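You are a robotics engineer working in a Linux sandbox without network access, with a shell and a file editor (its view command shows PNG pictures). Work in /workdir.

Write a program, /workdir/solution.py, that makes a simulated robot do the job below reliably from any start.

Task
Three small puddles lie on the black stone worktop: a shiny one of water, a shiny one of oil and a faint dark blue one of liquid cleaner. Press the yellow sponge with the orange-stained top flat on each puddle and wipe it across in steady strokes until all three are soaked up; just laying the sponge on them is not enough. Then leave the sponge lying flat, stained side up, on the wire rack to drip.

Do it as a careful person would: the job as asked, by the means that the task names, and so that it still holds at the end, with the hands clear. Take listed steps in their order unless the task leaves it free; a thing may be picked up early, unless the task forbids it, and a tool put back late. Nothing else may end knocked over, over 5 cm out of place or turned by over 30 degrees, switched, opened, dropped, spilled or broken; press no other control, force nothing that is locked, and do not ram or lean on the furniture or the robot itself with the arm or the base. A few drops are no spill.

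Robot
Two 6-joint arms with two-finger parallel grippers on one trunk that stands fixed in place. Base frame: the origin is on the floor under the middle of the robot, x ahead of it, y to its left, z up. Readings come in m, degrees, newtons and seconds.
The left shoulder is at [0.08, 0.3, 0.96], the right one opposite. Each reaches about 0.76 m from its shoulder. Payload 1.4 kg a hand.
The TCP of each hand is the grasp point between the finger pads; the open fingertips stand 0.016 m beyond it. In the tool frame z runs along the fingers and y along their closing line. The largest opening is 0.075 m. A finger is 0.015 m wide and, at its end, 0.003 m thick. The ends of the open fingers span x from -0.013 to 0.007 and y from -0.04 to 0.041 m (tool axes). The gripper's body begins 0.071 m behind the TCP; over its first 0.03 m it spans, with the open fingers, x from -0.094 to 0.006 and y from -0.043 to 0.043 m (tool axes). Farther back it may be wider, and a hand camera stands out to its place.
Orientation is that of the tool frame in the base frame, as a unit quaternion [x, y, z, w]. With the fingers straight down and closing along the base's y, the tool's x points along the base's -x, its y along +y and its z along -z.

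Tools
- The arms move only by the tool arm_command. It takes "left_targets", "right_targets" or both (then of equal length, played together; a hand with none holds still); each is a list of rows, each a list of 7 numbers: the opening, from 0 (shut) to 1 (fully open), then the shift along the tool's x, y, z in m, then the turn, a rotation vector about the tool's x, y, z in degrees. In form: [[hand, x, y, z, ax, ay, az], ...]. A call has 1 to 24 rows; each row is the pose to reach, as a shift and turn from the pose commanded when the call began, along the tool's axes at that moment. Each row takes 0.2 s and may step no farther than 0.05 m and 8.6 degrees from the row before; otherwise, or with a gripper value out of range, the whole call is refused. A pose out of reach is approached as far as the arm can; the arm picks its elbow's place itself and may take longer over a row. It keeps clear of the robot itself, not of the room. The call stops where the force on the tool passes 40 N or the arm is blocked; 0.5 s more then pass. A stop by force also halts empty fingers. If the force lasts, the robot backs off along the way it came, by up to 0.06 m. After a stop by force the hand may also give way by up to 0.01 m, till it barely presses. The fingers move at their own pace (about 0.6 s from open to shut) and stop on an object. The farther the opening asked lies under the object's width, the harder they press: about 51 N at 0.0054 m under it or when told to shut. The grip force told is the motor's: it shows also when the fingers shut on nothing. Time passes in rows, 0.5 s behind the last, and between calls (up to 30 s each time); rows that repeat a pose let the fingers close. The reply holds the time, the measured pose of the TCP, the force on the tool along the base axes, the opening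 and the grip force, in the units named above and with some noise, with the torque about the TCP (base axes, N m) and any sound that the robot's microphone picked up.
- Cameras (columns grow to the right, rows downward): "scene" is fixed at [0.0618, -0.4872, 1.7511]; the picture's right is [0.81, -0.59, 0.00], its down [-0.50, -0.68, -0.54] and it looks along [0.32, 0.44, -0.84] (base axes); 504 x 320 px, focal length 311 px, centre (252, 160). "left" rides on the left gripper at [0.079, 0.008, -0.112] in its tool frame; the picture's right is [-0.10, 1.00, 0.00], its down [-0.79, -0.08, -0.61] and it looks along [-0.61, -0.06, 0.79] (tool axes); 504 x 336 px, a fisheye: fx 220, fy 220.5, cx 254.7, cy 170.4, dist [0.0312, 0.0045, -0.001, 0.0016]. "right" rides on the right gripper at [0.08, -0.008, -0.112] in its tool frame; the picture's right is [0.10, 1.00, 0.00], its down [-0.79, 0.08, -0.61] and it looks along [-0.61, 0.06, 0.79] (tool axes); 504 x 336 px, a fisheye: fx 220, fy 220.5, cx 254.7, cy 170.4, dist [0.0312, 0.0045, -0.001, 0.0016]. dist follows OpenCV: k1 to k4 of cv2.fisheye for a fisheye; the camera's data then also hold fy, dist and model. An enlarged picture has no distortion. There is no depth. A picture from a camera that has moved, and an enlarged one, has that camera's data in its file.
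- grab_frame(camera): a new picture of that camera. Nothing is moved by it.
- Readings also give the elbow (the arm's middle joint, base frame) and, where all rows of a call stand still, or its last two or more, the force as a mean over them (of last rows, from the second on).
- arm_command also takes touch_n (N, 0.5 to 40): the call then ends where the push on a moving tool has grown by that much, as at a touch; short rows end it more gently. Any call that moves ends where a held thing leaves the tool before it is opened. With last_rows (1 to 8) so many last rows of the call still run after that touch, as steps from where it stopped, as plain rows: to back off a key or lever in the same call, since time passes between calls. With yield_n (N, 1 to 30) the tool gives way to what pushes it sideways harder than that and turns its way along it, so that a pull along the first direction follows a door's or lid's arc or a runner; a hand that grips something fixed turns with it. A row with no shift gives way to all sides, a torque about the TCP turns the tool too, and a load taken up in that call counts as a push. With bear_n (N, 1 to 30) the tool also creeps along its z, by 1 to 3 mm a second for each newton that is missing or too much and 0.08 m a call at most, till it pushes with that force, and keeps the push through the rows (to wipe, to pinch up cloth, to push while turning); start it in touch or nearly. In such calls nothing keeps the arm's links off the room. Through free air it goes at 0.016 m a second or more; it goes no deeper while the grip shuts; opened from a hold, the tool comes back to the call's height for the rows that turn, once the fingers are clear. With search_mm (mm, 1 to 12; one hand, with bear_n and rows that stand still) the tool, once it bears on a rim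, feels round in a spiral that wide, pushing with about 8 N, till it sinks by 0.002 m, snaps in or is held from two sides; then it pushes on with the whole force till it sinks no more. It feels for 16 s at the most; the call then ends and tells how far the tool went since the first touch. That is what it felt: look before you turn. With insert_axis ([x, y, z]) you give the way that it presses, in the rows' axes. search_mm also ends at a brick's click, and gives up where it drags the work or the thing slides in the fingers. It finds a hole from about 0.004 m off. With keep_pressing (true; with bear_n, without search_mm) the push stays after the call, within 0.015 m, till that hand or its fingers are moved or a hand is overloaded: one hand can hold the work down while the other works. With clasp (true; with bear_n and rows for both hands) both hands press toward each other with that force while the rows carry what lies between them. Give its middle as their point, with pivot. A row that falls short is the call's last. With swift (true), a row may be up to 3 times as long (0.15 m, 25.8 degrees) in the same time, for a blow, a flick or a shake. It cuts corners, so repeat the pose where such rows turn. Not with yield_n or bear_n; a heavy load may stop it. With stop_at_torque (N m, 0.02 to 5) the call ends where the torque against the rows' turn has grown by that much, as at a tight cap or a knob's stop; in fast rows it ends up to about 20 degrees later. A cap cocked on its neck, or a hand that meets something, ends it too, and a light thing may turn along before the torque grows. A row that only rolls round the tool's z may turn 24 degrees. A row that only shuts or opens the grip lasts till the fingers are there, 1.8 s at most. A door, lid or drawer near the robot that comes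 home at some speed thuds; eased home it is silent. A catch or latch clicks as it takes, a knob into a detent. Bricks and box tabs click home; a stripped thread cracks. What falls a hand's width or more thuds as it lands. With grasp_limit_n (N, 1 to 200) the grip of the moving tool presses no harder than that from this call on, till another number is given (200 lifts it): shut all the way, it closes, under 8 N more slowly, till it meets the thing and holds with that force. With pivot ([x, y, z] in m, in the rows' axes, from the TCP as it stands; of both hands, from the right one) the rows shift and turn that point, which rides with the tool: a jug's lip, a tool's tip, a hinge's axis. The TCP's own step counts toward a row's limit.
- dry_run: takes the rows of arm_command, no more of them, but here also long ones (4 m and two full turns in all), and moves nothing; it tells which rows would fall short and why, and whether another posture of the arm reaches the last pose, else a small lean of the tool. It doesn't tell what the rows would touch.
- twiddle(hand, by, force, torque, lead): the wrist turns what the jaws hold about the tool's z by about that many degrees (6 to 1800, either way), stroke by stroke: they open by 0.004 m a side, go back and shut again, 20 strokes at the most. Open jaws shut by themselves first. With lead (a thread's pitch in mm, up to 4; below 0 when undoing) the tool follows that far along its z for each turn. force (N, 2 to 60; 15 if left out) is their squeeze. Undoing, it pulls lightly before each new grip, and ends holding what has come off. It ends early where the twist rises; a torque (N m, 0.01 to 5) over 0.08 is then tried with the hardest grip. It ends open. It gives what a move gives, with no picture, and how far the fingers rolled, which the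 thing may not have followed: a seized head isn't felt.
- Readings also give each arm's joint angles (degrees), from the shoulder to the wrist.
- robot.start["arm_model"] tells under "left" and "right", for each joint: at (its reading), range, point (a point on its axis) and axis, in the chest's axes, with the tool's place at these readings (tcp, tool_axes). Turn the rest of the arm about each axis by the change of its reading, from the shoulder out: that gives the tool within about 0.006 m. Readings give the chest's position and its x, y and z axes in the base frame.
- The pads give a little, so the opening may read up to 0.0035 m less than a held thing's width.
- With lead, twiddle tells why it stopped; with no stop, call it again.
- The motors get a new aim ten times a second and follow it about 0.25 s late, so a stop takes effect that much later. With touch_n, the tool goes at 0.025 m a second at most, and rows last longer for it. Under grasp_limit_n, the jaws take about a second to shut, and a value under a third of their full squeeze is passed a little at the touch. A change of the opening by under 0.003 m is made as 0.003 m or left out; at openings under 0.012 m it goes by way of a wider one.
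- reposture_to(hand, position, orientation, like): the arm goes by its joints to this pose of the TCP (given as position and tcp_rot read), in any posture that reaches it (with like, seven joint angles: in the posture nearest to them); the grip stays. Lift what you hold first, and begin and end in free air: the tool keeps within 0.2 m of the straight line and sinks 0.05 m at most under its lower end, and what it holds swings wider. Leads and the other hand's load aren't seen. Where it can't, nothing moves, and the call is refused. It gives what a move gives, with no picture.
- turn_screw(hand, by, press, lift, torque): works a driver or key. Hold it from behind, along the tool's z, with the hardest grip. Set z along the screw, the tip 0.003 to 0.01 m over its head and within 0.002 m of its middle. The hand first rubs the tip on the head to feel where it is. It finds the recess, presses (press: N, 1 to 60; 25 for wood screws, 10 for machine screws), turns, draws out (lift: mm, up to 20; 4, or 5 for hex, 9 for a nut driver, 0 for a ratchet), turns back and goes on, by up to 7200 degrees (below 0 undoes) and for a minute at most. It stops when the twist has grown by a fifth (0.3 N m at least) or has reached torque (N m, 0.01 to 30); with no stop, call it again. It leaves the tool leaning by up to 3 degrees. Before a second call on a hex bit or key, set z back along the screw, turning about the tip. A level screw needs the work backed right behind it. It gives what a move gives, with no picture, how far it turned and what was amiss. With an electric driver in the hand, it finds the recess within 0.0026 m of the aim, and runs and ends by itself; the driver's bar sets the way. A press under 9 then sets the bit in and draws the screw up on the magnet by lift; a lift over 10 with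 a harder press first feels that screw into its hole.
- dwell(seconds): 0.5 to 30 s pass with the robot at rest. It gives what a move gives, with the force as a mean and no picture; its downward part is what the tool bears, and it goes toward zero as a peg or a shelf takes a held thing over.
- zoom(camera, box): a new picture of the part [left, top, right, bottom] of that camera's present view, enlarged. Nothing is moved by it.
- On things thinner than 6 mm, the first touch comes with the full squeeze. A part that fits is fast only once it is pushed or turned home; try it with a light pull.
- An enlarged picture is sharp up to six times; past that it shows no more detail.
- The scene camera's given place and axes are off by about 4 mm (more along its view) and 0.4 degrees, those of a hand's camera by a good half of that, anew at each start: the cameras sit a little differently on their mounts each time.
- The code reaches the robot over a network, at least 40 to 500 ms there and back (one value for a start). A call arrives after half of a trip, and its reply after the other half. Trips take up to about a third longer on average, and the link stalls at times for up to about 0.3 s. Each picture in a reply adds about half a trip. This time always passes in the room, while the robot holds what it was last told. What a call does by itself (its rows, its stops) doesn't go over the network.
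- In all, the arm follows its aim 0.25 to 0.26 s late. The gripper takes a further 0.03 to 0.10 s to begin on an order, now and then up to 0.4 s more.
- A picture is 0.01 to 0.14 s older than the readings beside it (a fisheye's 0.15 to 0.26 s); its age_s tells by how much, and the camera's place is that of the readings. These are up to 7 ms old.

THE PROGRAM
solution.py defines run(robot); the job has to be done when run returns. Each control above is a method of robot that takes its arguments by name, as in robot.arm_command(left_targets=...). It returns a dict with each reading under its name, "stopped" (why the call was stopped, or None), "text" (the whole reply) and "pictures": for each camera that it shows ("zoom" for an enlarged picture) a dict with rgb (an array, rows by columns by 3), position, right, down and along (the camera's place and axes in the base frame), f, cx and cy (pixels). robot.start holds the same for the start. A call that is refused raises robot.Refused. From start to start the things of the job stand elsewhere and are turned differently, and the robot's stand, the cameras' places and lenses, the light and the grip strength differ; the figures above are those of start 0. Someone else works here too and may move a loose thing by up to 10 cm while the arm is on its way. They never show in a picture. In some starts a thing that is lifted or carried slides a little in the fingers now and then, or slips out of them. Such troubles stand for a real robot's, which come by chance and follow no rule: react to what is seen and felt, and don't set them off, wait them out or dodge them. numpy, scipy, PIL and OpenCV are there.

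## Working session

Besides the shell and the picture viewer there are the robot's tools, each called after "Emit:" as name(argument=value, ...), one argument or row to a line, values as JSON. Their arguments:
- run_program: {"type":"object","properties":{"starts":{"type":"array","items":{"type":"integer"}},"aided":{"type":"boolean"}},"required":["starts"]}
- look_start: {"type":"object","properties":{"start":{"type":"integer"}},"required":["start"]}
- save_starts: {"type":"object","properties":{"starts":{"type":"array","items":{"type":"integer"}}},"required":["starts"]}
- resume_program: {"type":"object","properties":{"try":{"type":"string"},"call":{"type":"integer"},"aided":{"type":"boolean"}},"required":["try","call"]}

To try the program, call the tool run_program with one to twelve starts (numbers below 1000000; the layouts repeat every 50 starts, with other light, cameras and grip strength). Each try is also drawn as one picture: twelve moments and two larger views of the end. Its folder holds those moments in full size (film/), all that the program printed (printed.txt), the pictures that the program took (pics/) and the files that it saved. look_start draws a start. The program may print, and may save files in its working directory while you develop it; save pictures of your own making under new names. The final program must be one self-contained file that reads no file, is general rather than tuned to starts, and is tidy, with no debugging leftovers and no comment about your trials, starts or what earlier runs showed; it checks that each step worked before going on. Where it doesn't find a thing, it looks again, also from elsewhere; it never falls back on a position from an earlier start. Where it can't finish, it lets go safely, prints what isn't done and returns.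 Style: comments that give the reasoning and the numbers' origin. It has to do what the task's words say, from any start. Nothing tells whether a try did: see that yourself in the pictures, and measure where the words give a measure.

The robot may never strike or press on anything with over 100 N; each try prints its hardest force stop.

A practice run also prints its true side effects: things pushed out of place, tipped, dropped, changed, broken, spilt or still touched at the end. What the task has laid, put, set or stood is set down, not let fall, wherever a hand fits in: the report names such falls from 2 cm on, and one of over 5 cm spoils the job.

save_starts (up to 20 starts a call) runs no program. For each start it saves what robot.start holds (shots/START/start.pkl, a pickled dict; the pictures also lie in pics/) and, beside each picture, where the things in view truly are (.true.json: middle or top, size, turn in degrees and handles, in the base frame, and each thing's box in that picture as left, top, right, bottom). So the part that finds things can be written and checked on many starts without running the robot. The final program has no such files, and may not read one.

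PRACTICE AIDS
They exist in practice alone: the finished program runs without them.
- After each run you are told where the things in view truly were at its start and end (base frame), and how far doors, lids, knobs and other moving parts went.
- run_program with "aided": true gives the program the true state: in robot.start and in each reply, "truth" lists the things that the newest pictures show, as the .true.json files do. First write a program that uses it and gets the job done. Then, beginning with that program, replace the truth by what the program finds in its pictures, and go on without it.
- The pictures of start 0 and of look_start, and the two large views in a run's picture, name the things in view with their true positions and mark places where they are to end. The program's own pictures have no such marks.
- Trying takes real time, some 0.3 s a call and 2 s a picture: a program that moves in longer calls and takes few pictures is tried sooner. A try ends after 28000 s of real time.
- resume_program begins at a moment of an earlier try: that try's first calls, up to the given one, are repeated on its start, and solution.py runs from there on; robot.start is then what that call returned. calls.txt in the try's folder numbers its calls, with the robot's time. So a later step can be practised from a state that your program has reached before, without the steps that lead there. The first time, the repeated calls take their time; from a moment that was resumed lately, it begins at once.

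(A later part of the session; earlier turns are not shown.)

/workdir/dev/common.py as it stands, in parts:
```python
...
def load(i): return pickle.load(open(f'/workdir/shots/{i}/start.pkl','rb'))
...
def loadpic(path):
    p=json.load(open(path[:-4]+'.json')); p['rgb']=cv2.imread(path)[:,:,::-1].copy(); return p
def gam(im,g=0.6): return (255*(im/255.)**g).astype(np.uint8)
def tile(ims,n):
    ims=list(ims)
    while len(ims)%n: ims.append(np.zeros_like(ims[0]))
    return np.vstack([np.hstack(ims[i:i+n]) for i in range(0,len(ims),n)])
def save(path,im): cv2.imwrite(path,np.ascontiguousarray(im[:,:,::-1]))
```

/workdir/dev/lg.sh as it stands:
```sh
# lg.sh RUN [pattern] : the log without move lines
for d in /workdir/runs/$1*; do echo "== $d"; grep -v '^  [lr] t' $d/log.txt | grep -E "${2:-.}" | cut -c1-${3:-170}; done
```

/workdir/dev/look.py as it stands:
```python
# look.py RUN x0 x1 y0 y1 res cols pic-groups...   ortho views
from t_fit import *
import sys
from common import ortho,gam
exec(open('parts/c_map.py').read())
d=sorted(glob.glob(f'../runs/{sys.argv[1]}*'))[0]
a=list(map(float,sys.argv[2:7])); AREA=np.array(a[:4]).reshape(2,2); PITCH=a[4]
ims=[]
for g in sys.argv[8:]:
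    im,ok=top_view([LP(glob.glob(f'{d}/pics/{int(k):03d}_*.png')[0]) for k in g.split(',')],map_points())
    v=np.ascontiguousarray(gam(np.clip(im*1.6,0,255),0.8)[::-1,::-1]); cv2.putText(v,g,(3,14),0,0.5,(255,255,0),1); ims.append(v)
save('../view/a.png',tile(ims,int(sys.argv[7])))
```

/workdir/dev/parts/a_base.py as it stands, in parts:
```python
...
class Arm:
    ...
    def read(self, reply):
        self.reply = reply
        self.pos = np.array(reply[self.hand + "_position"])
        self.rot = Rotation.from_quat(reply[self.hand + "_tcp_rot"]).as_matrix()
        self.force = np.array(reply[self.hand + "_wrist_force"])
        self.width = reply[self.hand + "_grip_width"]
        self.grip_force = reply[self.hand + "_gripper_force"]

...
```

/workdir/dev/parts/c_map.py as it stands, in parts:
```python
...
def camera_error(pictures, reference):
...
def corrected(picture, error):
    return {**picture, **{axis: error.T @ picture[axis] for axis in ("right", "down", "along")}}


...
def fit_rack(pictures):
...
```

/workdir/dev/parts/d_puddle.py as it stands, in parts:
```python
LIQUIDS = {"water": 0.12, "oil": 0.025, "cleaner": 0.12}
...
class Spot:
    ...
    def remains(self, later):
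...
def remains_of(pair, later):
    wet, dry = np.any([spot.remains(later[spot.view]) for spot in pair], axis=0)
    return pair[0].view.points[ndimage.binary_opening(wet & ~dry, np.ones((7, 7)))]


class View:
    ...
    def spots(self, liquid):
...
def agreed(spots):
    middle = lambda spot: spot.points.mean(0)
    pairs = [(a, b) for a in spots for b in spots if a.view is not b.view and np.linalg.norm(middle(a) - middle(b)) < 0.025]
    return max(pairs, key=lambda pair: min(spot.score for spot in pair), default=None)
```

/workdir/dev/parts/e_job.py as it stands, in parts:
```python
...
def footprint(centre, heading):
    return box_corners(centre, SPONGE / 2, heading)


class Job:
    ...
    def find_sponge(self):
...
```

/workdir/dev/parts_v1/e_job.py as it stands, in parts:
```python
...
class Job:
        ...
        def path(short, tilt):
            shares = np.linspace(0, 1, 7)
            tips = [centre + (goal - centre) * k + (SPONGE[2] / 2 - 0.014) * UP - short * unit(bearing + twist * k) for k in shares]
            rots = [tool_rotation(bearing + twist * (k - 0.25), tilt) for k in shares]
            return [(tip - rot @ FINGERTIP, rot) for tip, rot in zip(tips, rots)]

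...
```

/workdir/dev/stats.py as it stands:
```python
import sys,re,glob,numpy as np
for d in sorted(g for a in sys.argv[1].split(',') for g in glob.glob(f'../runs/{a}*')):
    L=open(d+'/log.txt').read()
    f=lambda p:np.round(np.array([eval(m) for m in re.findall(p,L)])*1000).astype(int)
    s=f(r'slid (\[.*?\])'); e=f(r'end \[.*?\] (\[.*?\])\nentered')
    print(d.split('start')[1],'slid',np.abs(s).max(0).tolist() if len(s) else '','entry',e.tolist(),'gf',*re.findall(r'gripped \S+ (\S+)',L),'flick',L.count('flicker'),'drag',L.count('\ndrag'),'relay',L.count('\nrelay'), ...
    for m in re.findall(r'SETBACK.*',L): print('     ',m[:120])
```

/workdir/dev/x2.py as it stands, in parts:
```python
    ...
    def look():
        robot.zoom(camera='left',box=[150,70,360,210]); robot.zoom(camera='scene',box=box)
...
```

```bash
cd /workdir/dev; cat t_fit.py | head -40; python stats.py 021; ls ../runs/021_start219/pics | tr '\n' ' ' | cut -c1-3000; sh lg.sh 021_start219 | cut -c1-160 | head -150
```

```text
import glob,json,time
from common import loadpic,tile,save
for f in ['a_base','dev','b_sponge']: exec(open(f'parts/{f}.py').read())
def LP(f):
    p=loadpic(f)
    for k in ('position','right','down','along'): p[k]=np.array(p[k])
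    return p
def draw(p,m,c,r,tag):
    im=p['rgb'].copy(); cv2.drawContours(im,cv2.findContours(m.astype(np.uint8),0,1)[0],-1,(255,0,255),1)
    cv2.polylines(im,[np.round(outline(p,c+sponge_shape()@r.T)-0.5).astype(np.int32)],True,(0,255,255),1)
    ys,xs=np.nonzero(m); im=im[max(0,ys.min()-15):ys.max()+15,max(0,xs.min()-15):xs.max()+15]
    s=min(260/im.shape[1],220/im.shape[0]); im=cv2.resize(im,None,fx=s,fy=s,interpolation=cv2.INTER_AREA)
    o=np.zeros((220,260,3),np.uint8); o[:im.shape[0],:im.shape[1]]=im; cv2.putText(o,tag,(3,14),0,0.5,(255,255,0),1); return o
if __name__=='__main__':
  ims=[]
  for d in sorted(glob.glob('../runs/010*')):
    log=json.load(open(d+'/log.json')); c,h=true_pose(tr(log))
    z=sorted(glob.glob(d+'/pics/*zoom.png'))
    s=d[-3:]
    for f in z[-3:-1]:
        p=LP(f); m=sponge_mask(p,c); t=time.time()
        c2,r2,iou=fit_box(p,m,c,turn('z',h),np.array([.02,.02,.01,4,4,8]))
        s+=f" | d={np.round(1000*(c2-c),1)} r={np.round(Rotation.from_matrix(turn('z',h).T@r2).as_rotvec(degrees=True),1)} iou={iou:.2f}"
        ims.append(draw(p,m,c2,r2,d[-3:]))
    p=LP(z[2]); uv=project(p,c)
    for f in z[:6]:
        p=LP(f); uv=project(p,c)
        if 70<uv[0]<p['rgb'].shape[1]-70 and 50<uv[1]<p['rgb'].shape[0]-50:
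            m=sponge_mask(p,c); c2,r2,iou=fit_box(p,m,c,turn('z',h),np.array([.02,.02,.0005,.1,.1,20]))
            s+=f" || d={np.round(1000*(c2-c)[:2],1)} r={np.round(Rotation.from_matrix(turn('z',h).T@r2).as_rotvec(degrees=True)[2],1)} iou={iou:.2f}"; ims.append(draw(p,m,c2,r2,d[-3:])); break
    else: ims.append(np.zeros_like(ims[0]))
    print(s,round(time.time()-t,2))
  save('../view/a.png',tile(ims,6))
212 slid [6, 1, 12] entry [[-2, 0, -3], [1, 0, 0]] gf 9.8 9.6 flick 0 drag 0 relay 0 rem [[0, 0, 0]] inset 0.0444 arm [0.0019, -0.0031, 0.0] -1.1471 0.2152
214 slid [2, 2, 5] entry [[-1, 1, 0], [-2, 0, -1]] gf 6.6 9.2 flick 0 drag 0 relay 0 rem [[0, 0, 0]] inset 0.0517 arm [0.0131, -0.0002, 0.0] -0.836 0.3847
215 slid [3, 2, 7] entry [[-3, -1, -3], [0, -2, 0]] gf 10.2 8.6 flick 0 drag 1 relay 0 rem [[0, 0, 0]] inset 0.0448 arm [-0.0007, -0.0002, 0.0] -0.0673 0.3698
218 slid [2, 1, 5] entry [[-3, -1, -2], [1, 0, 2]] gf 8.0 8.8 flick 0 drag 0 relay 0 rem [[0, 63, 0]] inset 0.0488 arm [0.0054, 0.0, 0.0] -0.1539 0.4044
219 slid [2, 0, 6] entry [[0, -1, 1], [-1, 0, -1], [0, 1, -8]] gf 8.9 9.0 10.3 flick 0 drag 1 relay 1 rem [[0, 109, 0], [0, 108, 0], [0, 63, 0]] inset 0.0502 arm [0.0003, 0.0019, 0.0] -0.5374 0.1249
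221 slid [2, 3, 6] entry [[-1, 0, -2], [0, -1, 1]] gf 9.7 8.8 flick 0 drag 0 relay 0 rem [[0, 0, 0]] inset 0.0454 arm [0.0132, 0.0003, 0.0] 1.2311 0.3883
223 slid [1, 2, 6] entry [[1, 0, 0], [1, 0, -1]] gf 9.2 9.9 flick 25 drag 0 relay 0 rem [[0, 0, 0]] inset 0.0486 arm [0.002, 0.0009, 0.0] -1.0455 0.2002
228 slid [2, 2, 5] entry [[-2, 1, 2], [0, 1, 0]] gf 7.7 8.7 flick 0 drag 1 relay 0 rem [[0, 0, 0]] inset 0.0504 arm [-0.0005, -0.0, 0.0] -0.3853 0.3826
229 slid [4, 1, 8] entry [[-3, -1, 2], [-3, 0, 0]] gf 7.9 8.2 flick 0 drag 1 relay 0 rem [[0, 0, 0]] inset 0.0467 arm [0.0164, -0.0002, 0.0] 0.0393 0.4118
248 slid [3, 1, 7] entry [[0, 0, 1], [-1, 0, 0], [-2, 1, -3]] gf 7.1 9.2 10.0 flick 0 drag 0 relay 1 rem [[0, 0, 0]] inset 0.0561 arm [0.0003, 0.0002, 0.0] -0.3487 0.3626
000_left.json 000_left.png 000_right.json 000_right.png 000_scene.json 000_scene.png 007_zoom.json 007_zoom.png 008_zoom.json 008_zoom.png 009_zoom.json 009_zoom.png 010_zoom.json 010_zoom.png 011_zoom.json 011_zoom.png 012_zoom.json 012_zoom.png 013_scene.json 013_scene.png 014_zoom.json 014_zoom.png 018_right.json 018_right.png 019_zoom.json 019_zoom.png 020_zoom.json 020_zoom.png 023_scene.json 023_scene.png 024_zoom.json 024_zoom.png 028_right.json 028_right.png 029_zoom.json 029_zoom.png 038_scene.json 038_scene.png 039_zoom.json 039_zoom.png 043_right.json 043_right.png 044_zoom.json 044_zoom.png 046_right.json 046_right.png 049_right.json 049_right.png 051_right.json 051_right.png 053_right.json 053_right.png 056_right.json 056_right.png 058_right.json 058_right.png 060_right.json 060_right.png 062_right.json 062_right.png 065_right.json 065_right.png 067_right.json 067_right.png 070_right.json 070_right.png 083_right.json 083_right.png 094_right.json 094_right.png 106_right.json 106_right.png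 117_right.json 117_right.png 128_right.json 128_right.png 140_right.json 140_right.png 153_right.json 153_right.png 163_right.json 163_right.png 173_right.json 173_right.png 183_right.json 183_right.png 193_right.json 193_right.png 203_right.json 203_right.png 214_right.json 214_right.png 224_right.json 224_right.png 234_right.json 234_right.png 244_right.json 244_right.png 254_right.json 254_right.png 263_right.json 263_right.png 274_right.json 274_right.png 286_right.json 286_right.png 295_right.json 295_right.png 305_right.json 305_right.png 310_right.json 310_right.png 317_zoom.json 317_zoom.png 318_zoom.json 318_zoom.png 319_zoom.json 319_zoom.png 320_zoom.json 320_zoom.png 321_zoom.json 321_zoom.png 322_zoom.json 322_zoom.png 323_scene.json 323_scene.png 324_zoom.json 324_zoom.png 327_right.json 327_right.png 328_zoom.json 328_zoom.png 329_zoom.json 329_zoom.png 331_zoom.json 331_zoom.png 332_zoom.json 332_zoom.png 333_zoom.json 333_zoom.png 334_zoom.json 334_zoom.png 335_zoom.json 335_zoom.png 336_zoom.json 336_zoom.png 337_scene.json 337_scene.png 338_zoom.json 338_zoom.png 341_right.json 341_right.png 342_zoom.json 342_zoom.png 343_zoom.json 343_zoom.png 345_zoom.json 345_zoom.png 346_zoom.json 346_zoom.png 347_zoom.json 347_zoom.png 348_zoom.json 348_zoom.png 349_zoom.json 349_zoom.png 350_zoom.json 350_zoom.png 351_scene.json 351_scene.png 352_zoom.json 352_zoom.png 355_right.json 355_right.png 356_zoom.json 356_zoom.png 357_zoom.json 357_zoom.png 359_scene.json 359_scene.png 360_zoom.json 360_zoom.png 363_right.json 363_right.png 364_zoom.json 364_zoom.png 366_right.json 366_right.png 368_right.json 368_right.png 370_right.json 370_right.png 372_right.json 372_right.png 374_right.json 374_right.png 376_right.json 376_right.png 378_right.json 378_right.png 380_right.json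 380_right.png 383_right.json 383_right.png 385_right.json 385_right.png 388_right.json 388_right.png 396_scene.json 396_scene.png 397_zoom.json 397_zoom.png 400_left.json 
== /workdir/runs/021_start219
rack [0.6477, 0.1646, 0.918] -0.4548 0.3907
scene fit [0.6517, -0.0269, 0.9164] -5.0546 0.9 None
aligned [0.2577, 0.5597, -2.8726] -0.177 -0.0472
puddle water [(0, 0.295, [0.454, -0.153], [0.071, 0.085]), (1, 0.342, [0.452, -0.154], [0.075, 0.087])]
puddle oil [(0, 0.063, [0.46, -0.026], [0.066, 0.085]), (1, 0.062, [0.454, -0.031], [0.063, 0.079])]
puddle cleaner [(0, 0.351, [0.592, -0.148], [0.074, 0.093]), (1, 0.263, [0.593, -0.149], [0.077, 0.094])]
scene fit [0.6517, -0.027, 0.9164] -5.1771 0.8917 None
take right [46] None
drag right [0.6517, -0.027, 0.9164] -5.1771 [-0.0383, -0.0232, 0.0006] 15.0
hand fit [0.0016, -0.0023, 0.0009] [1.5573, 1.3354, -2.6463] 0.9917 0.0
scene fit [0.6056, -0.0493, 0.9166] 12.4181 0.9833 None
take right [46] 46
hand fit [0.0005, -0.0046, 0.0013] [1.8774, 1.2998, -2.3983] 0.975 -0.0005
  end [-0.0036, -0.0022, -0.0008] [-0.0879, 0.0029, 0.0204]
  end [-0.0007, -0.0042, -0.0015] [-0.0862, 0.003, 0.0094]
  end [-0.0014, -0.0031, -0.0013] [-0.0621, -0.0017, 0.0175]
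  end [-0.0014, -0.0021, -0.0008] [-0.0446, -0.0001, 0.0149]
  end [-0.0004, -0.001, -0.0008] [-0.0231, -0.0, 0.0159]
  end [-0.0008, 0.0001, -0.001] [0.0005, 0.0004, 0.016]
  end [-0.0001, 0.0001, -0.0012] [0.0008, 0.0002, 0.0126]
  end [-0.0001, 0.0001, -0.0014] [-0.0002, -0.0008, 0.0023]
  end [0.0007, -0.0, -0.0016] [-0.0001, -0.0008, 0.001]
entered None
gripped 0.0345 8.9 [0.0013, -0.0049, 0.0008] None
slid [0.0007, 0.0003, -0.0057] None
stroked [0.4517, -0.1766, 0.917] [0.0009, -0.0016, -0.0023]
slid [0.0011, -0.0, -0.0055] None
stroked [0.4519, -0.1486, 0.917] [0.0015, 0.0034, -0.0026]
slid [-0.0, -0.0002, -0.006] None
stroked [0.4521, -0.1206, 0.917] [0.0011, 0.001, -0.0027]
slid [0.0018, 0.0, -0.0062] None
stroked [0.4567, -0.0528, 0.917] [-0.0006, 0.0005, -0.002]
slid [0.0022, -0.0001, -0.0055] None
stroked [0.4569, -0.0278, 0.917] [-0.0031, 0.0015, -0.0015]
slid [0.0007, 0.0001, -0.0057] None
stroked [0.4571, -0.0028, 0.917] [-0.0011, -0.0003, -0.0013]
slid [0.0011, -0.0, -0.0055] None
stroked [0.5897, -0.1766, 0.917] [0.0014, -0.0069, -0.0025]
slid [0.0015, -0.0001, -0.0064] None
stroked [0.5899, -0.1559, 0.917] [-0.0033, -0.0007, -0.0015]
slid [0.0015, -0.0004, -0.0061] None
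stroked [0.59, -0.1352, 0.917] [0.0018, -0.0007, -0.0018]
slid [0.0015, 0.0001, -0.0054] None
stroked [0.5902, -0.1146, 0.917] [-0.0034, -0.0009, -0.0004]
slid [0.0011, 0.0005, -0.006] None
stroked [0.4516, -0.1896, 0.917] [0.0041, 0.0029, -0.0025]
slid [0.0022, -0.0001, -0.0063] None
stroked [0.4518, -0.1623, 0.917] [0.0013, 0.0009, -0.0022]
slid [0.0015, -0.0001, -0.0056] None
stroked [0.452, -0.1349, 0.917] [-0.0004, 0.0039, -0.0023]
slid [0.0022, -0.0003, -0.0063] None
stroked [0.4522, -0.1076, 0.917] [0.0029, -0.0015, -0.002]
slid [0.0018, 0.0003, -0.006] None
stroked [0.4566, -0.0658, 0.917] [-0.0013, 0.0008, -0.0017]
slid [0.0018, 0.0003, -0.006] None
stroked [0.4568, -0.0444, 0.917] [-0.001, 0.0021, -0.0014]
slid [0.0022, 0.0002, -0.0058] None
stroked [0.457, -0.0231, 0.917] [-0.0023, 0.0, -0.001]
slid [0.0018, 0.0003, -0.006] None
stroked [0.4571, -0.0018, 0.917] [-0.0029, -0.0006, -0.0005]
slid [0.0015, -0.0004, -0.0064] None
stroked [0.5896, -0.1896, 0.917] [0.0006, -0.0069, -0.0021]
slid [0.0015, -0.0001, -0.0061] None
stroked [0.5898, -0.1602, 0.917] [0.0046, 0.0025, -0.0022]
slid [0.0018, 0.0, -0.0065] None
stroked [0.5901, -0.1309, 0.917] [-0.0043, -0.0019, -0.0012]
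slid [0.0018, 0.0, -0.0065] None
stroked [0.5903, -0.1016, 0.917] [-0.0005, -0.0002, -0.0008]
slid [0.0018, 0.0, -0.0065] None
slid [0.0011, -0.0, -0.0063] None
set down [0.6056, -0.0493, 0.9166] 12.4181 
rack [0.6478, 0.1655, 0.918] -0.4776 0.3947
scene fit [0.6137, -0.0484, 0.9166] 12.0097 0.9417 None
remains {'water': 0, 'oil': 109, 'cleaner': 0}
rack [0.6478, 0.1655, 0.918] -0.4617 0.3924
scene fit [0.6137, -0.0484, 0.9166] 11.9733 0.95 None
remains {'water': 0, 'oil': 108, 'cleaner': 0}
rack [0.6476, 0.1656, 0.918] -0.4224 0.3923
scene fit [0.6137, -0.0484, 0.9165] 12.0004 0.9667 None
remains {'water': 0, 'oil': 63, 'cleaner': 0}
scene fit [0.6137, -0.0484, 0.9166] 11.9389 0.95 None
take left [34, 36, 38, 40, 42, 44, 46] None
relay [0.5537, -0.0484, 0.917] -18.0611
hand fit [0.0004, -0.0056, 0.001] [1.5808, 1.0465, -2.6194] 0.975 -0.0009
  end [-0.0021, -0.0041, -0.0002] [-0.0879, 0.0071, 0.0136]
  end [-0.0021, -0.0034, -0.0002] [-0.0788, -0.0024, 0.0188]
  end [-0.0027, -0.0028, -0.0003] [-0.0661, 0.0001, 0.0154]
  end [-0.0027, -0.002, -0.0] [-0.045, -0.0003, 0.0145]
  end [-0.0023, -0.0004, 0.0001] [-0.0217, -0.0018, 0.0163]
  end [-0.0015, 0.0004, 0.0002] [-0.0014, -0.0004, 0.0151]
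  end [-0.0012, 0.0008, -0.0002] [0.0007, 0.0003, 0.0121]
  end [-0.0005, 0.0004, -0.0005] [-0.0008, -0.0004, -0.0012]
entered None
gripped 0.0352 9.0 [-0.0008, -0.0049, -0.0006] None
slid [0.0007, 0.0001, -0.0043] None
slid [0.0018, 0.0003, -0.005] None
set down [0.5537, -0.0484, 0.917] -18.0611 
scene fit [0.5553, -0.0504, 0.9164] -18.272 0.9833 None
take left [34, 36, 38, 40, 42, 44, 46] 40
hand fit [-0.0054, -0.016, 0.0101] [-1.9412, 1.262, -2.0008] 0.9417 -0.0022
  end [0.0007, -0.0009, -0.0022] [-0.0923, -0.001, 0.0218]
  end [0.0035, 0.0031, -0.0029] [-0.0856, -0.0064, 0.0102]
  end [0.0023, 0.0041, -0.0023] [-0.0613, -0.0028, 0.016]
  end [0.0012, 0.0052, -0.0016] [-0.0442, -0.0017, 0.0158]
  end [0.0012, 0.0067, -0.0019] [-0.0219, -0.001, 0.0153]
  end [0.0012, 0.0082, -0.0016] [0.0011, -0.002, 0.0161]
  end [0.0016, 0.0088, -0.0015] [-0.0004, 0.0014, -0.008]
entered None
gripped 0.0345 10.3 [-0.0001, -0.0045, 0.0003] None
slid [-0.0, -0.0005, -0.0005] None
slid [0.0011, 0.0005, -0.0012] None
rack with arm [0.0003, 0.0019, 0.0] -0.5374 0.1249
set down [0.5579, 0.2062, 0.935] 0 
rack [0.6478, 0.1645, 0.918] -0.4895 0.312
scene fit [0.5557, 0.2014, 0.9344] 0.0105 0.9917 None
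inset 0.0502
```

```bash
cd /workdir/dev; python look.py 021_start219 0.38 0.70 -0.24 0.12 0.0005 2 7,8,9,10,11,12 19,20 317,318,319,320,321,322 328,329
```

```text
(no output)
```

View /workdir/view/a.png

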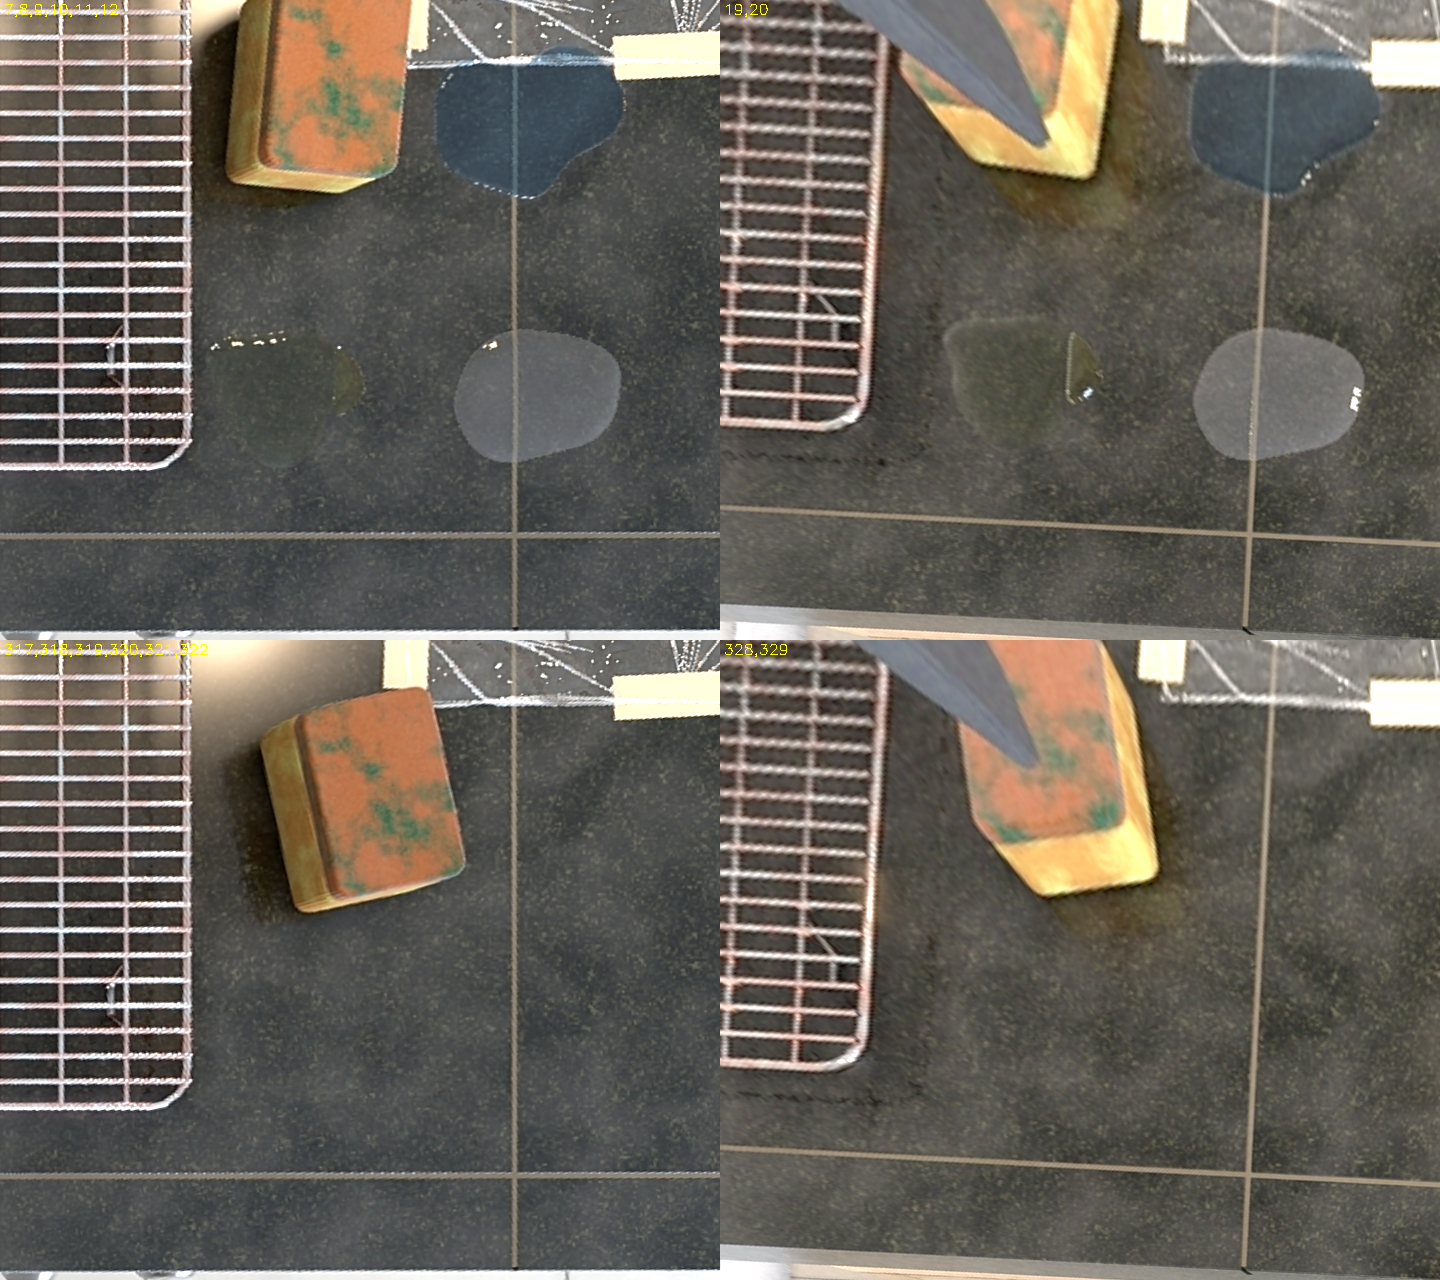

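```bash
cd /workdir/dev; cat > replay.py <<'EOF'
# offline replay of the looking steps from a run's pictures
import glob,os,pickle,sys,json,re
from common import loadpic,tile,save,gam
for f in ['a_base','dev','b_sponge','c_map','d_puddle','e_job']: exec(open(f'parts/{f}.py').read())
QUIET=True
def log(*a):
    if not QUIET: print(*[np.round(np.asarray(x,float),4).tolist() if isinstance(x,(np.ndarray,float,np.floating)) else x for x in a])
def LP(f):
    p=loadpic(f)
    for k in ('position','right','down','along'): p[k]=np.array(p[k])
    return p
def pics(d):
    fs=[(int(os.path.basename(f).split('_')[0]),os.path.basename(f).split('_')[1][:-4],f) for f in glob.glob(d+'/pics/*.png')]
    return sorted(fs)
def looks(d):
    """(six scene zooms, sponge zoom, [hand zoom pairs]) for every full look"""
    P=pics(d); out=[]
    i=3
    while i<len(P):
        j=i
        while j<len(P) and P[j][1]=='zoom' and (j==i or P[j][0]==P[j-1][0]+1): j+=1
        if j-i>=5 and j+1<len(P) and P[j][1]=='scene':
            k=j+2; hands=[]
            while k+2<len(P) and P[k][1] in('left','right') and P[k+1][1]=='zoom' and P[k+2][1]=='zoom' and not (k+3<len(P) and False):
                hands.append([P[k+1][2],P[k+2][2]]); k+=3
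            out.append(([p[2] for p in P[i:j]],P[j][2],P[j+1][2],hands))
        i=max(j,i+1)
    return out
def sponge_of(scene,zoom,rack):
    class R:
        start=pickle.load(open('../shots/0/start.pkl','rb'))
        def grab_frame(s,camera): return {'pictures':{'scene':LP(scene)}}
        def zoom(s,camera,box): return {'pictures':{'zoom':LP(zoom)}}
    j=Job(R()); j.clear_view=lambda:None; j.rack=rack; j.scene=LP(scene)
    return j.find_sponge()
def views_of(look,errors):
    tiles=[LP(f) for f in look[0]]; rack,_=fit_rack(tiles); sp=sponge_of(look[1],look[2],rack); sponge=footprint(*sp[:2])
    V=[View(tiles,rack,sponge)]
    for n,h in enumerate(look[3]):
        ps=[LP(f) for f in h]
        if n not in errors: errors[n]=camera_error(ps,V[0])
        V.append(View([corrected(p,errors[n]) for p in ps],rack,sponge))
    return V,rack,sponge
EOF
cat > t_rem.py <<'EOF'
from replay import *
ims=[]
for d in sorted(g for a in sys.argv[1].split(',') for g in glob.glob(f'../runs/{a}*')):
    L=[l for l in looks(d) if l[3]]; err={}
    V,rack,sp=views_of(L[0],err)
    pud={l:agreed([s for v in V for s in v.spots(l)]) for l in LIQUIDS}
    W,rack,sp=views_of(L[1],err); later=dict(zip(V,W))
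    out=d[-3:]
    for l,pair in pud.items():
        r=remains_of(pair,later); out+=f' {l} {len(r)}'
        if len(r):
            out+=str(np.round(r.mean(0),3))
            for s in pair:
                v=later[s.view]; wet,dry=s.remains(v)
                im=gam(np.clip(v.rgb*1.6,0,255),0.8); im[~v.stone]//=2
                cv2.drawContours(im,cv2.findContours(wet.astype(np.uint8),0,1)[0],-1,(255,0,0),1)
                cv2.drawContours(im,cv2.findContours(s.wet.astype(np.uint8),0,1)[0],-1,(0,255,0),1)
                a,b=s.cell; im=im[max(0,a-90):a+130,b-110:b+110][::-1,::-1]
                o=np.zeros((220,220,3),np.uint8); o[:im.shape[0],:im.shape[1]]=im; o=cv2.resize(o,None,fx=2,fy=2); cv2.putText(o,d[-3:],(3,14),0,0.5,(255,255,0),1); ims.append(o)
    print(out,flush=True)
if ims: save('../view/a.png',tile(ims,4))
EOF
time python t_rem.py 021_start218,021_start219,019_start40,020_start246
```

```text
Traceback (most recent call last):
  File "/workdir/dev/t_rem.py", line 5, in <module>
    V,rack,sp=views_of(L[0],err)
                       ~^^^
IndexError: list index out of range

real	0m0.326s
user	0m0.479s
sys	0m0.036s
```

View /workdir/view/a.png

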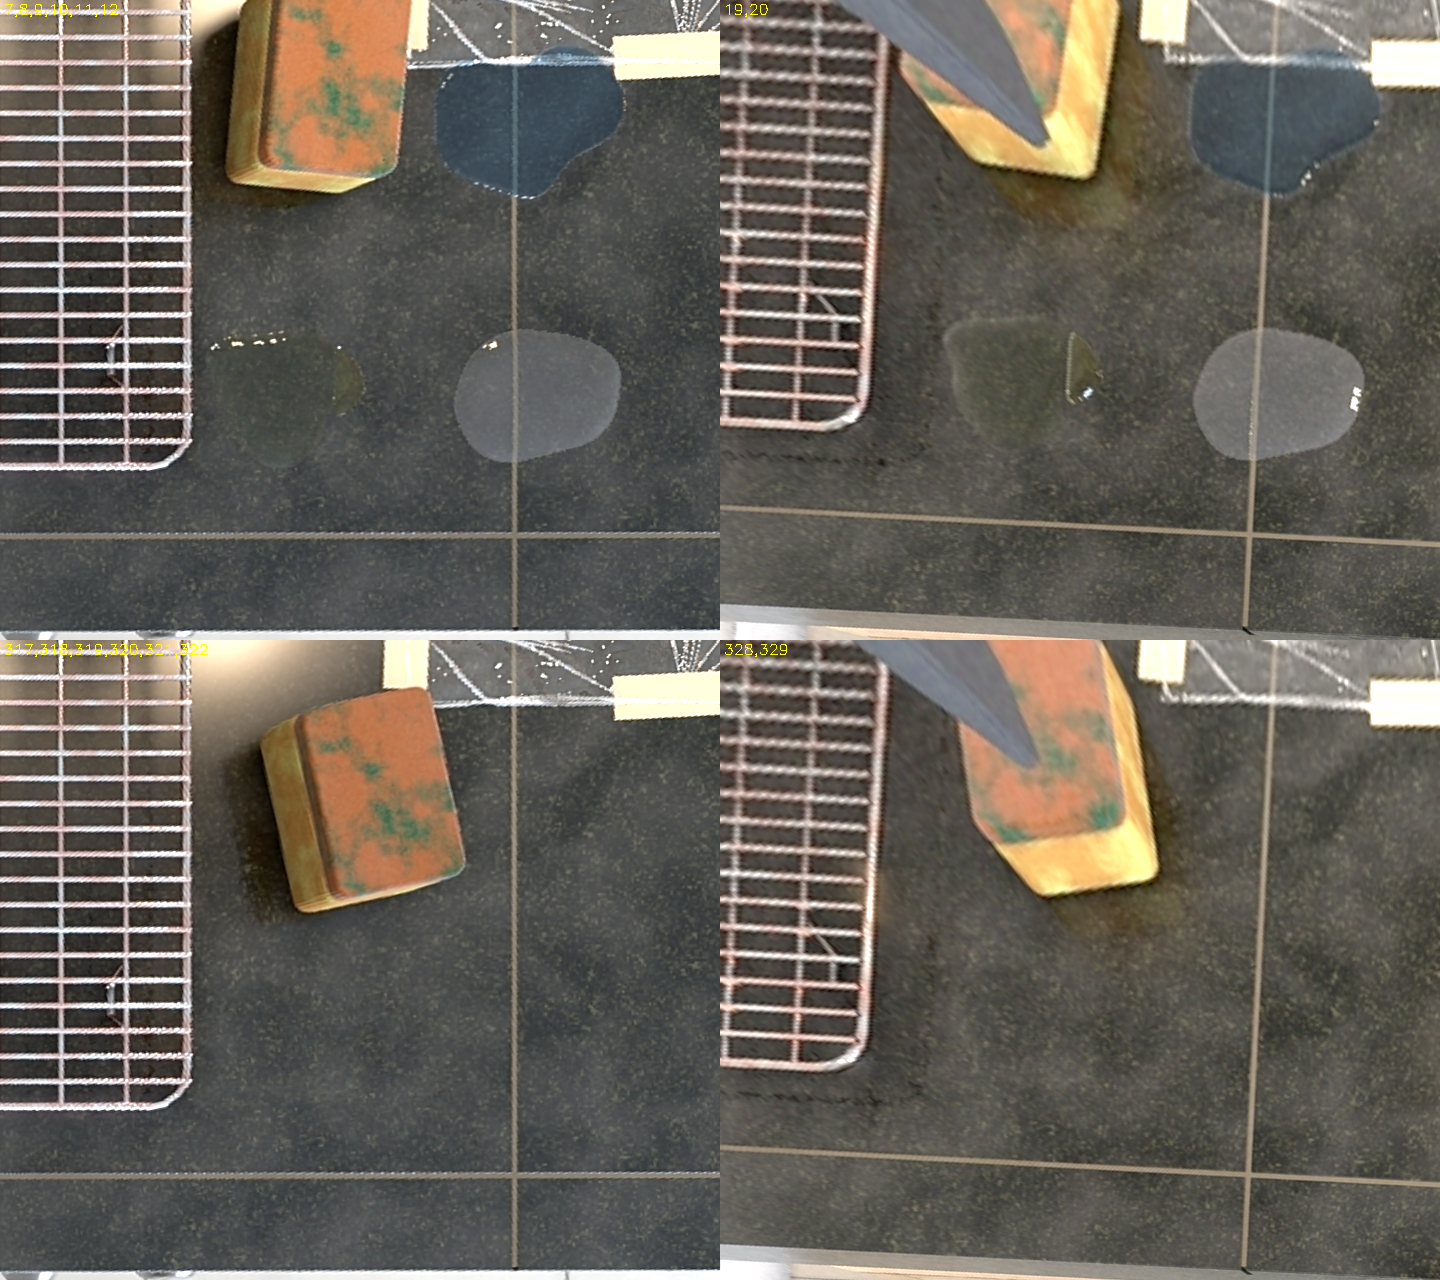

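```bash
cd /workdir/dev; python - <<'EOF'
from replay import *
for d in ['019_start40','020_start246']:
    print([(p[0],p[1]) for p in pics('../runs/'+d)][:20])
EOF
time python t_rem.py 021_start218,021_start219
```

```text
[(0, 'left'), (0, 'right'), (0, 'scene'), (7, 'zoom'), (8, 'zoom'), (9, 'zoom'), (10, 'zoom'), (11, 'zoom'), (12, 'zoom'), (13, 'scene'), (14, 'scene'), (15, 'zoom'), (16, 'scene'), (20, 'right'), (21, 'zoom'), (22, 'zoom'), (25, 'scene'), (26, 'zoom'), (27, 'scene'), (31, 'right')]
[(0, 'left'), (0, 'right'), (0, 'scene'), (7, 'zoom'), (8, 'zoom'), (9, 'zoom'), (10, 'zoom'), (11, 'zoom'), (12, 'zoom'), (13, 'scene'), (14, 'zoom'), (18, 'right'), (19, 'zoom'), (20, 'zoom'), (23, 'scene'), (24, 'zoom'), (28, 'right'), (29, 'zoom'), (39, 'scene'), (40, 'zoom')]
218 water 0 oil 63[ 0.488 -0.079  0.9  ] cleaner 0
219 water 0 oil 109[0.566 0.014 0.9  ] cleaner 0
real	0m7.447s
user	0m7.067s
sys	0m0.665s
```

```bash
cd /workdir/dev; time python t_rem.py 021_start218,021_start219,020_start246
```

```text
246 water 0 oil 94[ 0.522 -0.063  0.9  ] cleaner 0
218 water 0 oil 63[ 0.488 -0.079  0.9  ] cleaner 0
219 water 0 oil 109[0.566 0.014 0.9  ] cleaner 0
real	0m9.604s
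user	0m9.228s
sys	0m0.710s
```

View /workdir/view/a.png

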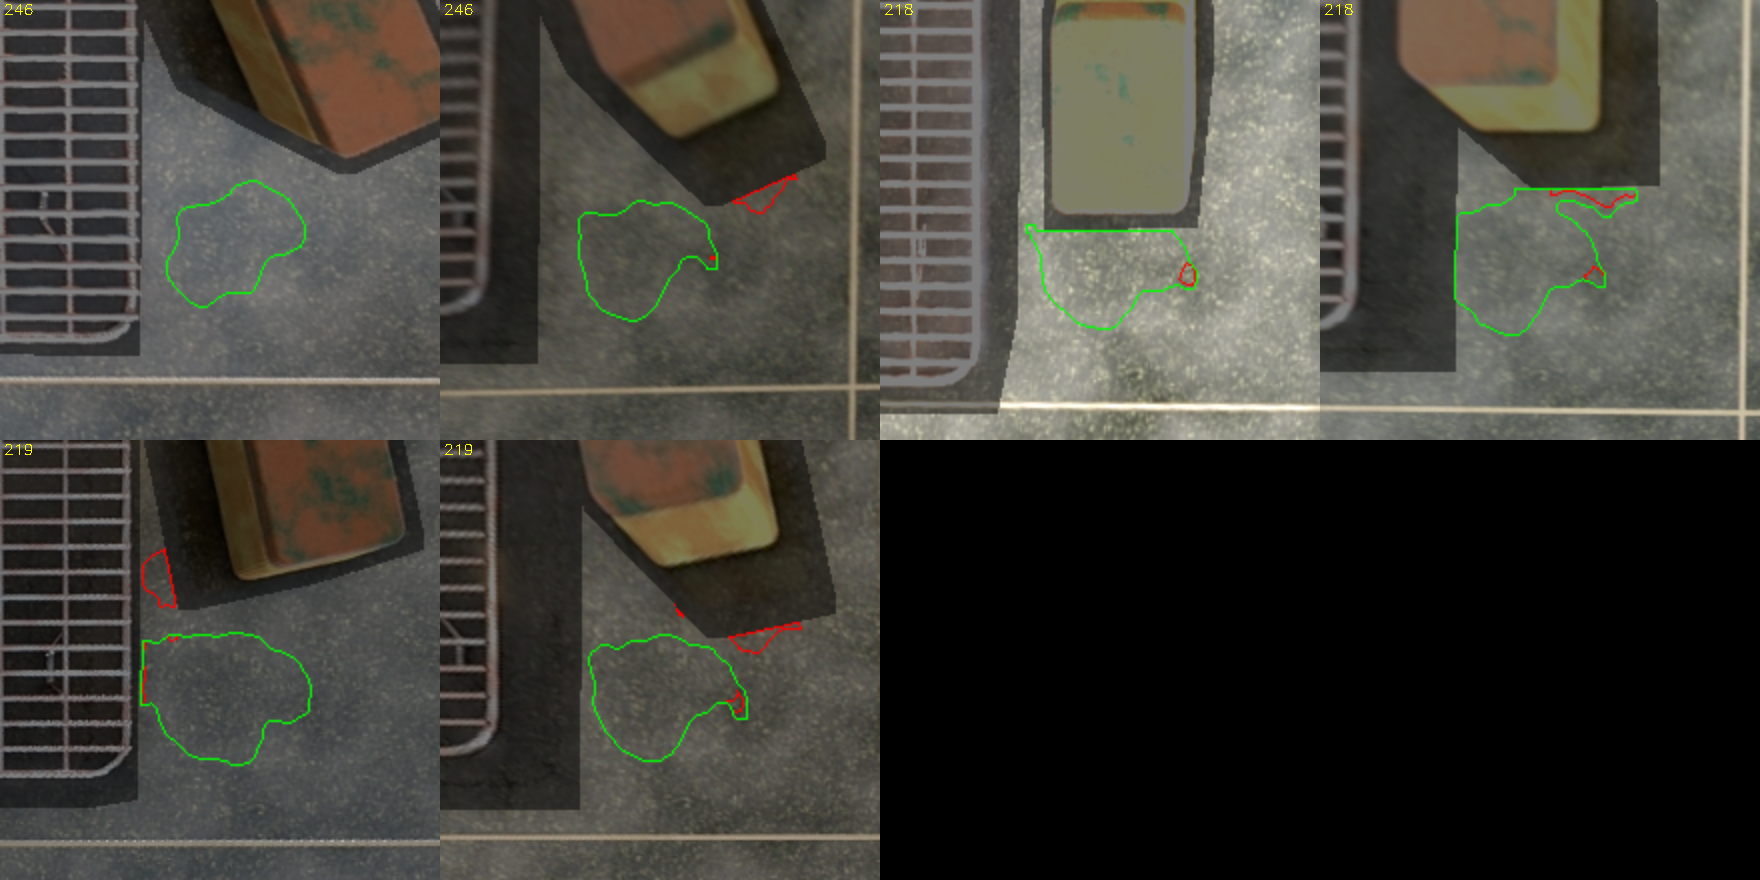

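```bash
cd /workdir/dev; python - <<'EOF'
import json,glob,re,numpy as np
T=json.load(open('../shots/0/pics/000_scene.true.json'))
for t in T['things']: print(json.dumps(t)[:260])
print([k for k in T if k!='things'])
for d in sorted(glob.glob('../runs/02*')):
    s=int(d.split('start')[1]); T=json.load(open(f'../shots/{s%50}/pics/000_scene.true.json'))['things']
    sp=[t for t in T if t['name']=='sponge']; rk=[t for t in T if 'rack' in t['name']][0]['top']
    L=open(d+'/log.txt').read()
    f=eval(re.search(r'scene fit (\[.*?\])',L).group(1)); R=np.array([eval(m) for m in re.findall(r'\nrack (\[.*?\])',L)])
    print(s,np.round(1000*(np.array(f)-sp[0]['centre'])) if sp and 'centre' in sp[0] else None,np.round(1000*(R-rk)[:,:2]).astype(int).tolist(), [np.round(1000*np.array(eval(m))).astype(int).tolist() for m in re.findall(r'hand fit (\[.*?\])',L)])
EOF
ls ../runs/021_start212; cat ../runs/021_start212/printed.txt; tail -3 ../runs/021_start212/calls.txt | cut -c1-200
```

```text
{"name": "sponge", "centre": [0.587, -0.041, 0.917], "corners": [[0.638, -0.023, 0.904], [0.551, -0.001, 0.917], [0.536, -0.059, 0.904], [0.623, -0.081, 0.904]], "top_z": 0.932, "box": [282, 114, 315, 140]}
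{"name": "drying rack", "top": [0.593, 0.171, 0.918], "size": [0.36, 0.24], "yaw": 179.0}
{"name": "drying rack", "centre": [0.593, 0.171, 0.909], "size": [0.38, 0.26, 0.018], "yaw": 179.0, "tilt": 0, "foot_top_z": [0.9, 0.918], "box": [202, 53, 321, 135]}
['time_s']
201 [-1. 11.  0.] [[-2, 8], [-2, 8], [-1, 7]] [[-2, -18, -10], [-5, -17, 7]]
203 [7. 2. 0.] [[6, 3], [6, 3], [6, 3]] [[-6, 3, 5], [-10, 5, 5], [-10, 5, 5]]
206 [3. 3. 1.] [[5, -1], [6, 0], [5, -1]] [[-2, -2, -2], [-3, -4, 1], [-2, -4, 0]]
208 [9. 1. 0.] [[10, -2], [10, -2], [10, -2]] [[-12, 2, 0], [-12, 2, -1]]
211 [2. 2. 0.] [[1, -2], [1, -1], [2, -1]] [[2, 7, 11], [0, 7, 12], [-1, 7, 13]]
246 [-6. -9.  0.] [[-4, -7], [-5, -6], [-4, -6]] [[11, 1, -12], [8, 2, -11], [8, 2, -11], [8, 13, 2]]
212 [-0.  6.  0.] [[0, 5], [0, 5], [0, 5]] [[-5, 8, 23], [-7, 8, 25]]
214 [2. 6. 0.] [[-9, 5], [-9, 5], [-9, 5]] [[1, -7, 5], [1, -7, 5]]
215 [ 1. -4.  0.] [[2, -11], [2, -10], [2, -10]] [[5, 7, 8], [2, 6, 9], [2, 6, 10]]
218 [ 5. -6. -0.] [[2, -13], [3, -13], [2, -13]] [[-9, 15, 12], [-12, 15, 8]]
219 [ 1.  5. -1.] [[-2, 5], [-2, 6], [-2, 6], [-2, 6], [-2, 5]] [[2, -2, 1], [0, -5, 1], [0, -6, 1], [-5, -16, 10]]
221 [ 6. -0.  1.] [[-4, -4], [-4, -4], [-3, -4]] [[-6, -1, -5], [-5, -1, -5]]
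223 [-1. 12.  0.] [[-1, 11], [-2, 11], [-1, 11]] [[1, -11, 4], [1, -11, 5]]
228 [-3. -6.  1.] [[-3, -2], [-3, -2], [-3, -2]] [[5, 6, -6], [1, 2, -6], [1, 4, -6]]
229 [3. 1. 0.] [[-13, 2], [-13, 3], [-13, 3]] [[-8, -11, -24], [-10, -10, -23], [-10, -9, -23]]
248 [-8. -3.  0.] [[-6, -4], [-6, -4], [-6, -3]] [[5, -2, 6], [12, 3, 2], [5, -3, 6]]
calls.txt
film
film.png
log.txt
pics
printed.txt
solution.py
wet [] missing set()
299 341.1 s zoom
300 341.6 s grab_frame
301 341.8 s zoom
```

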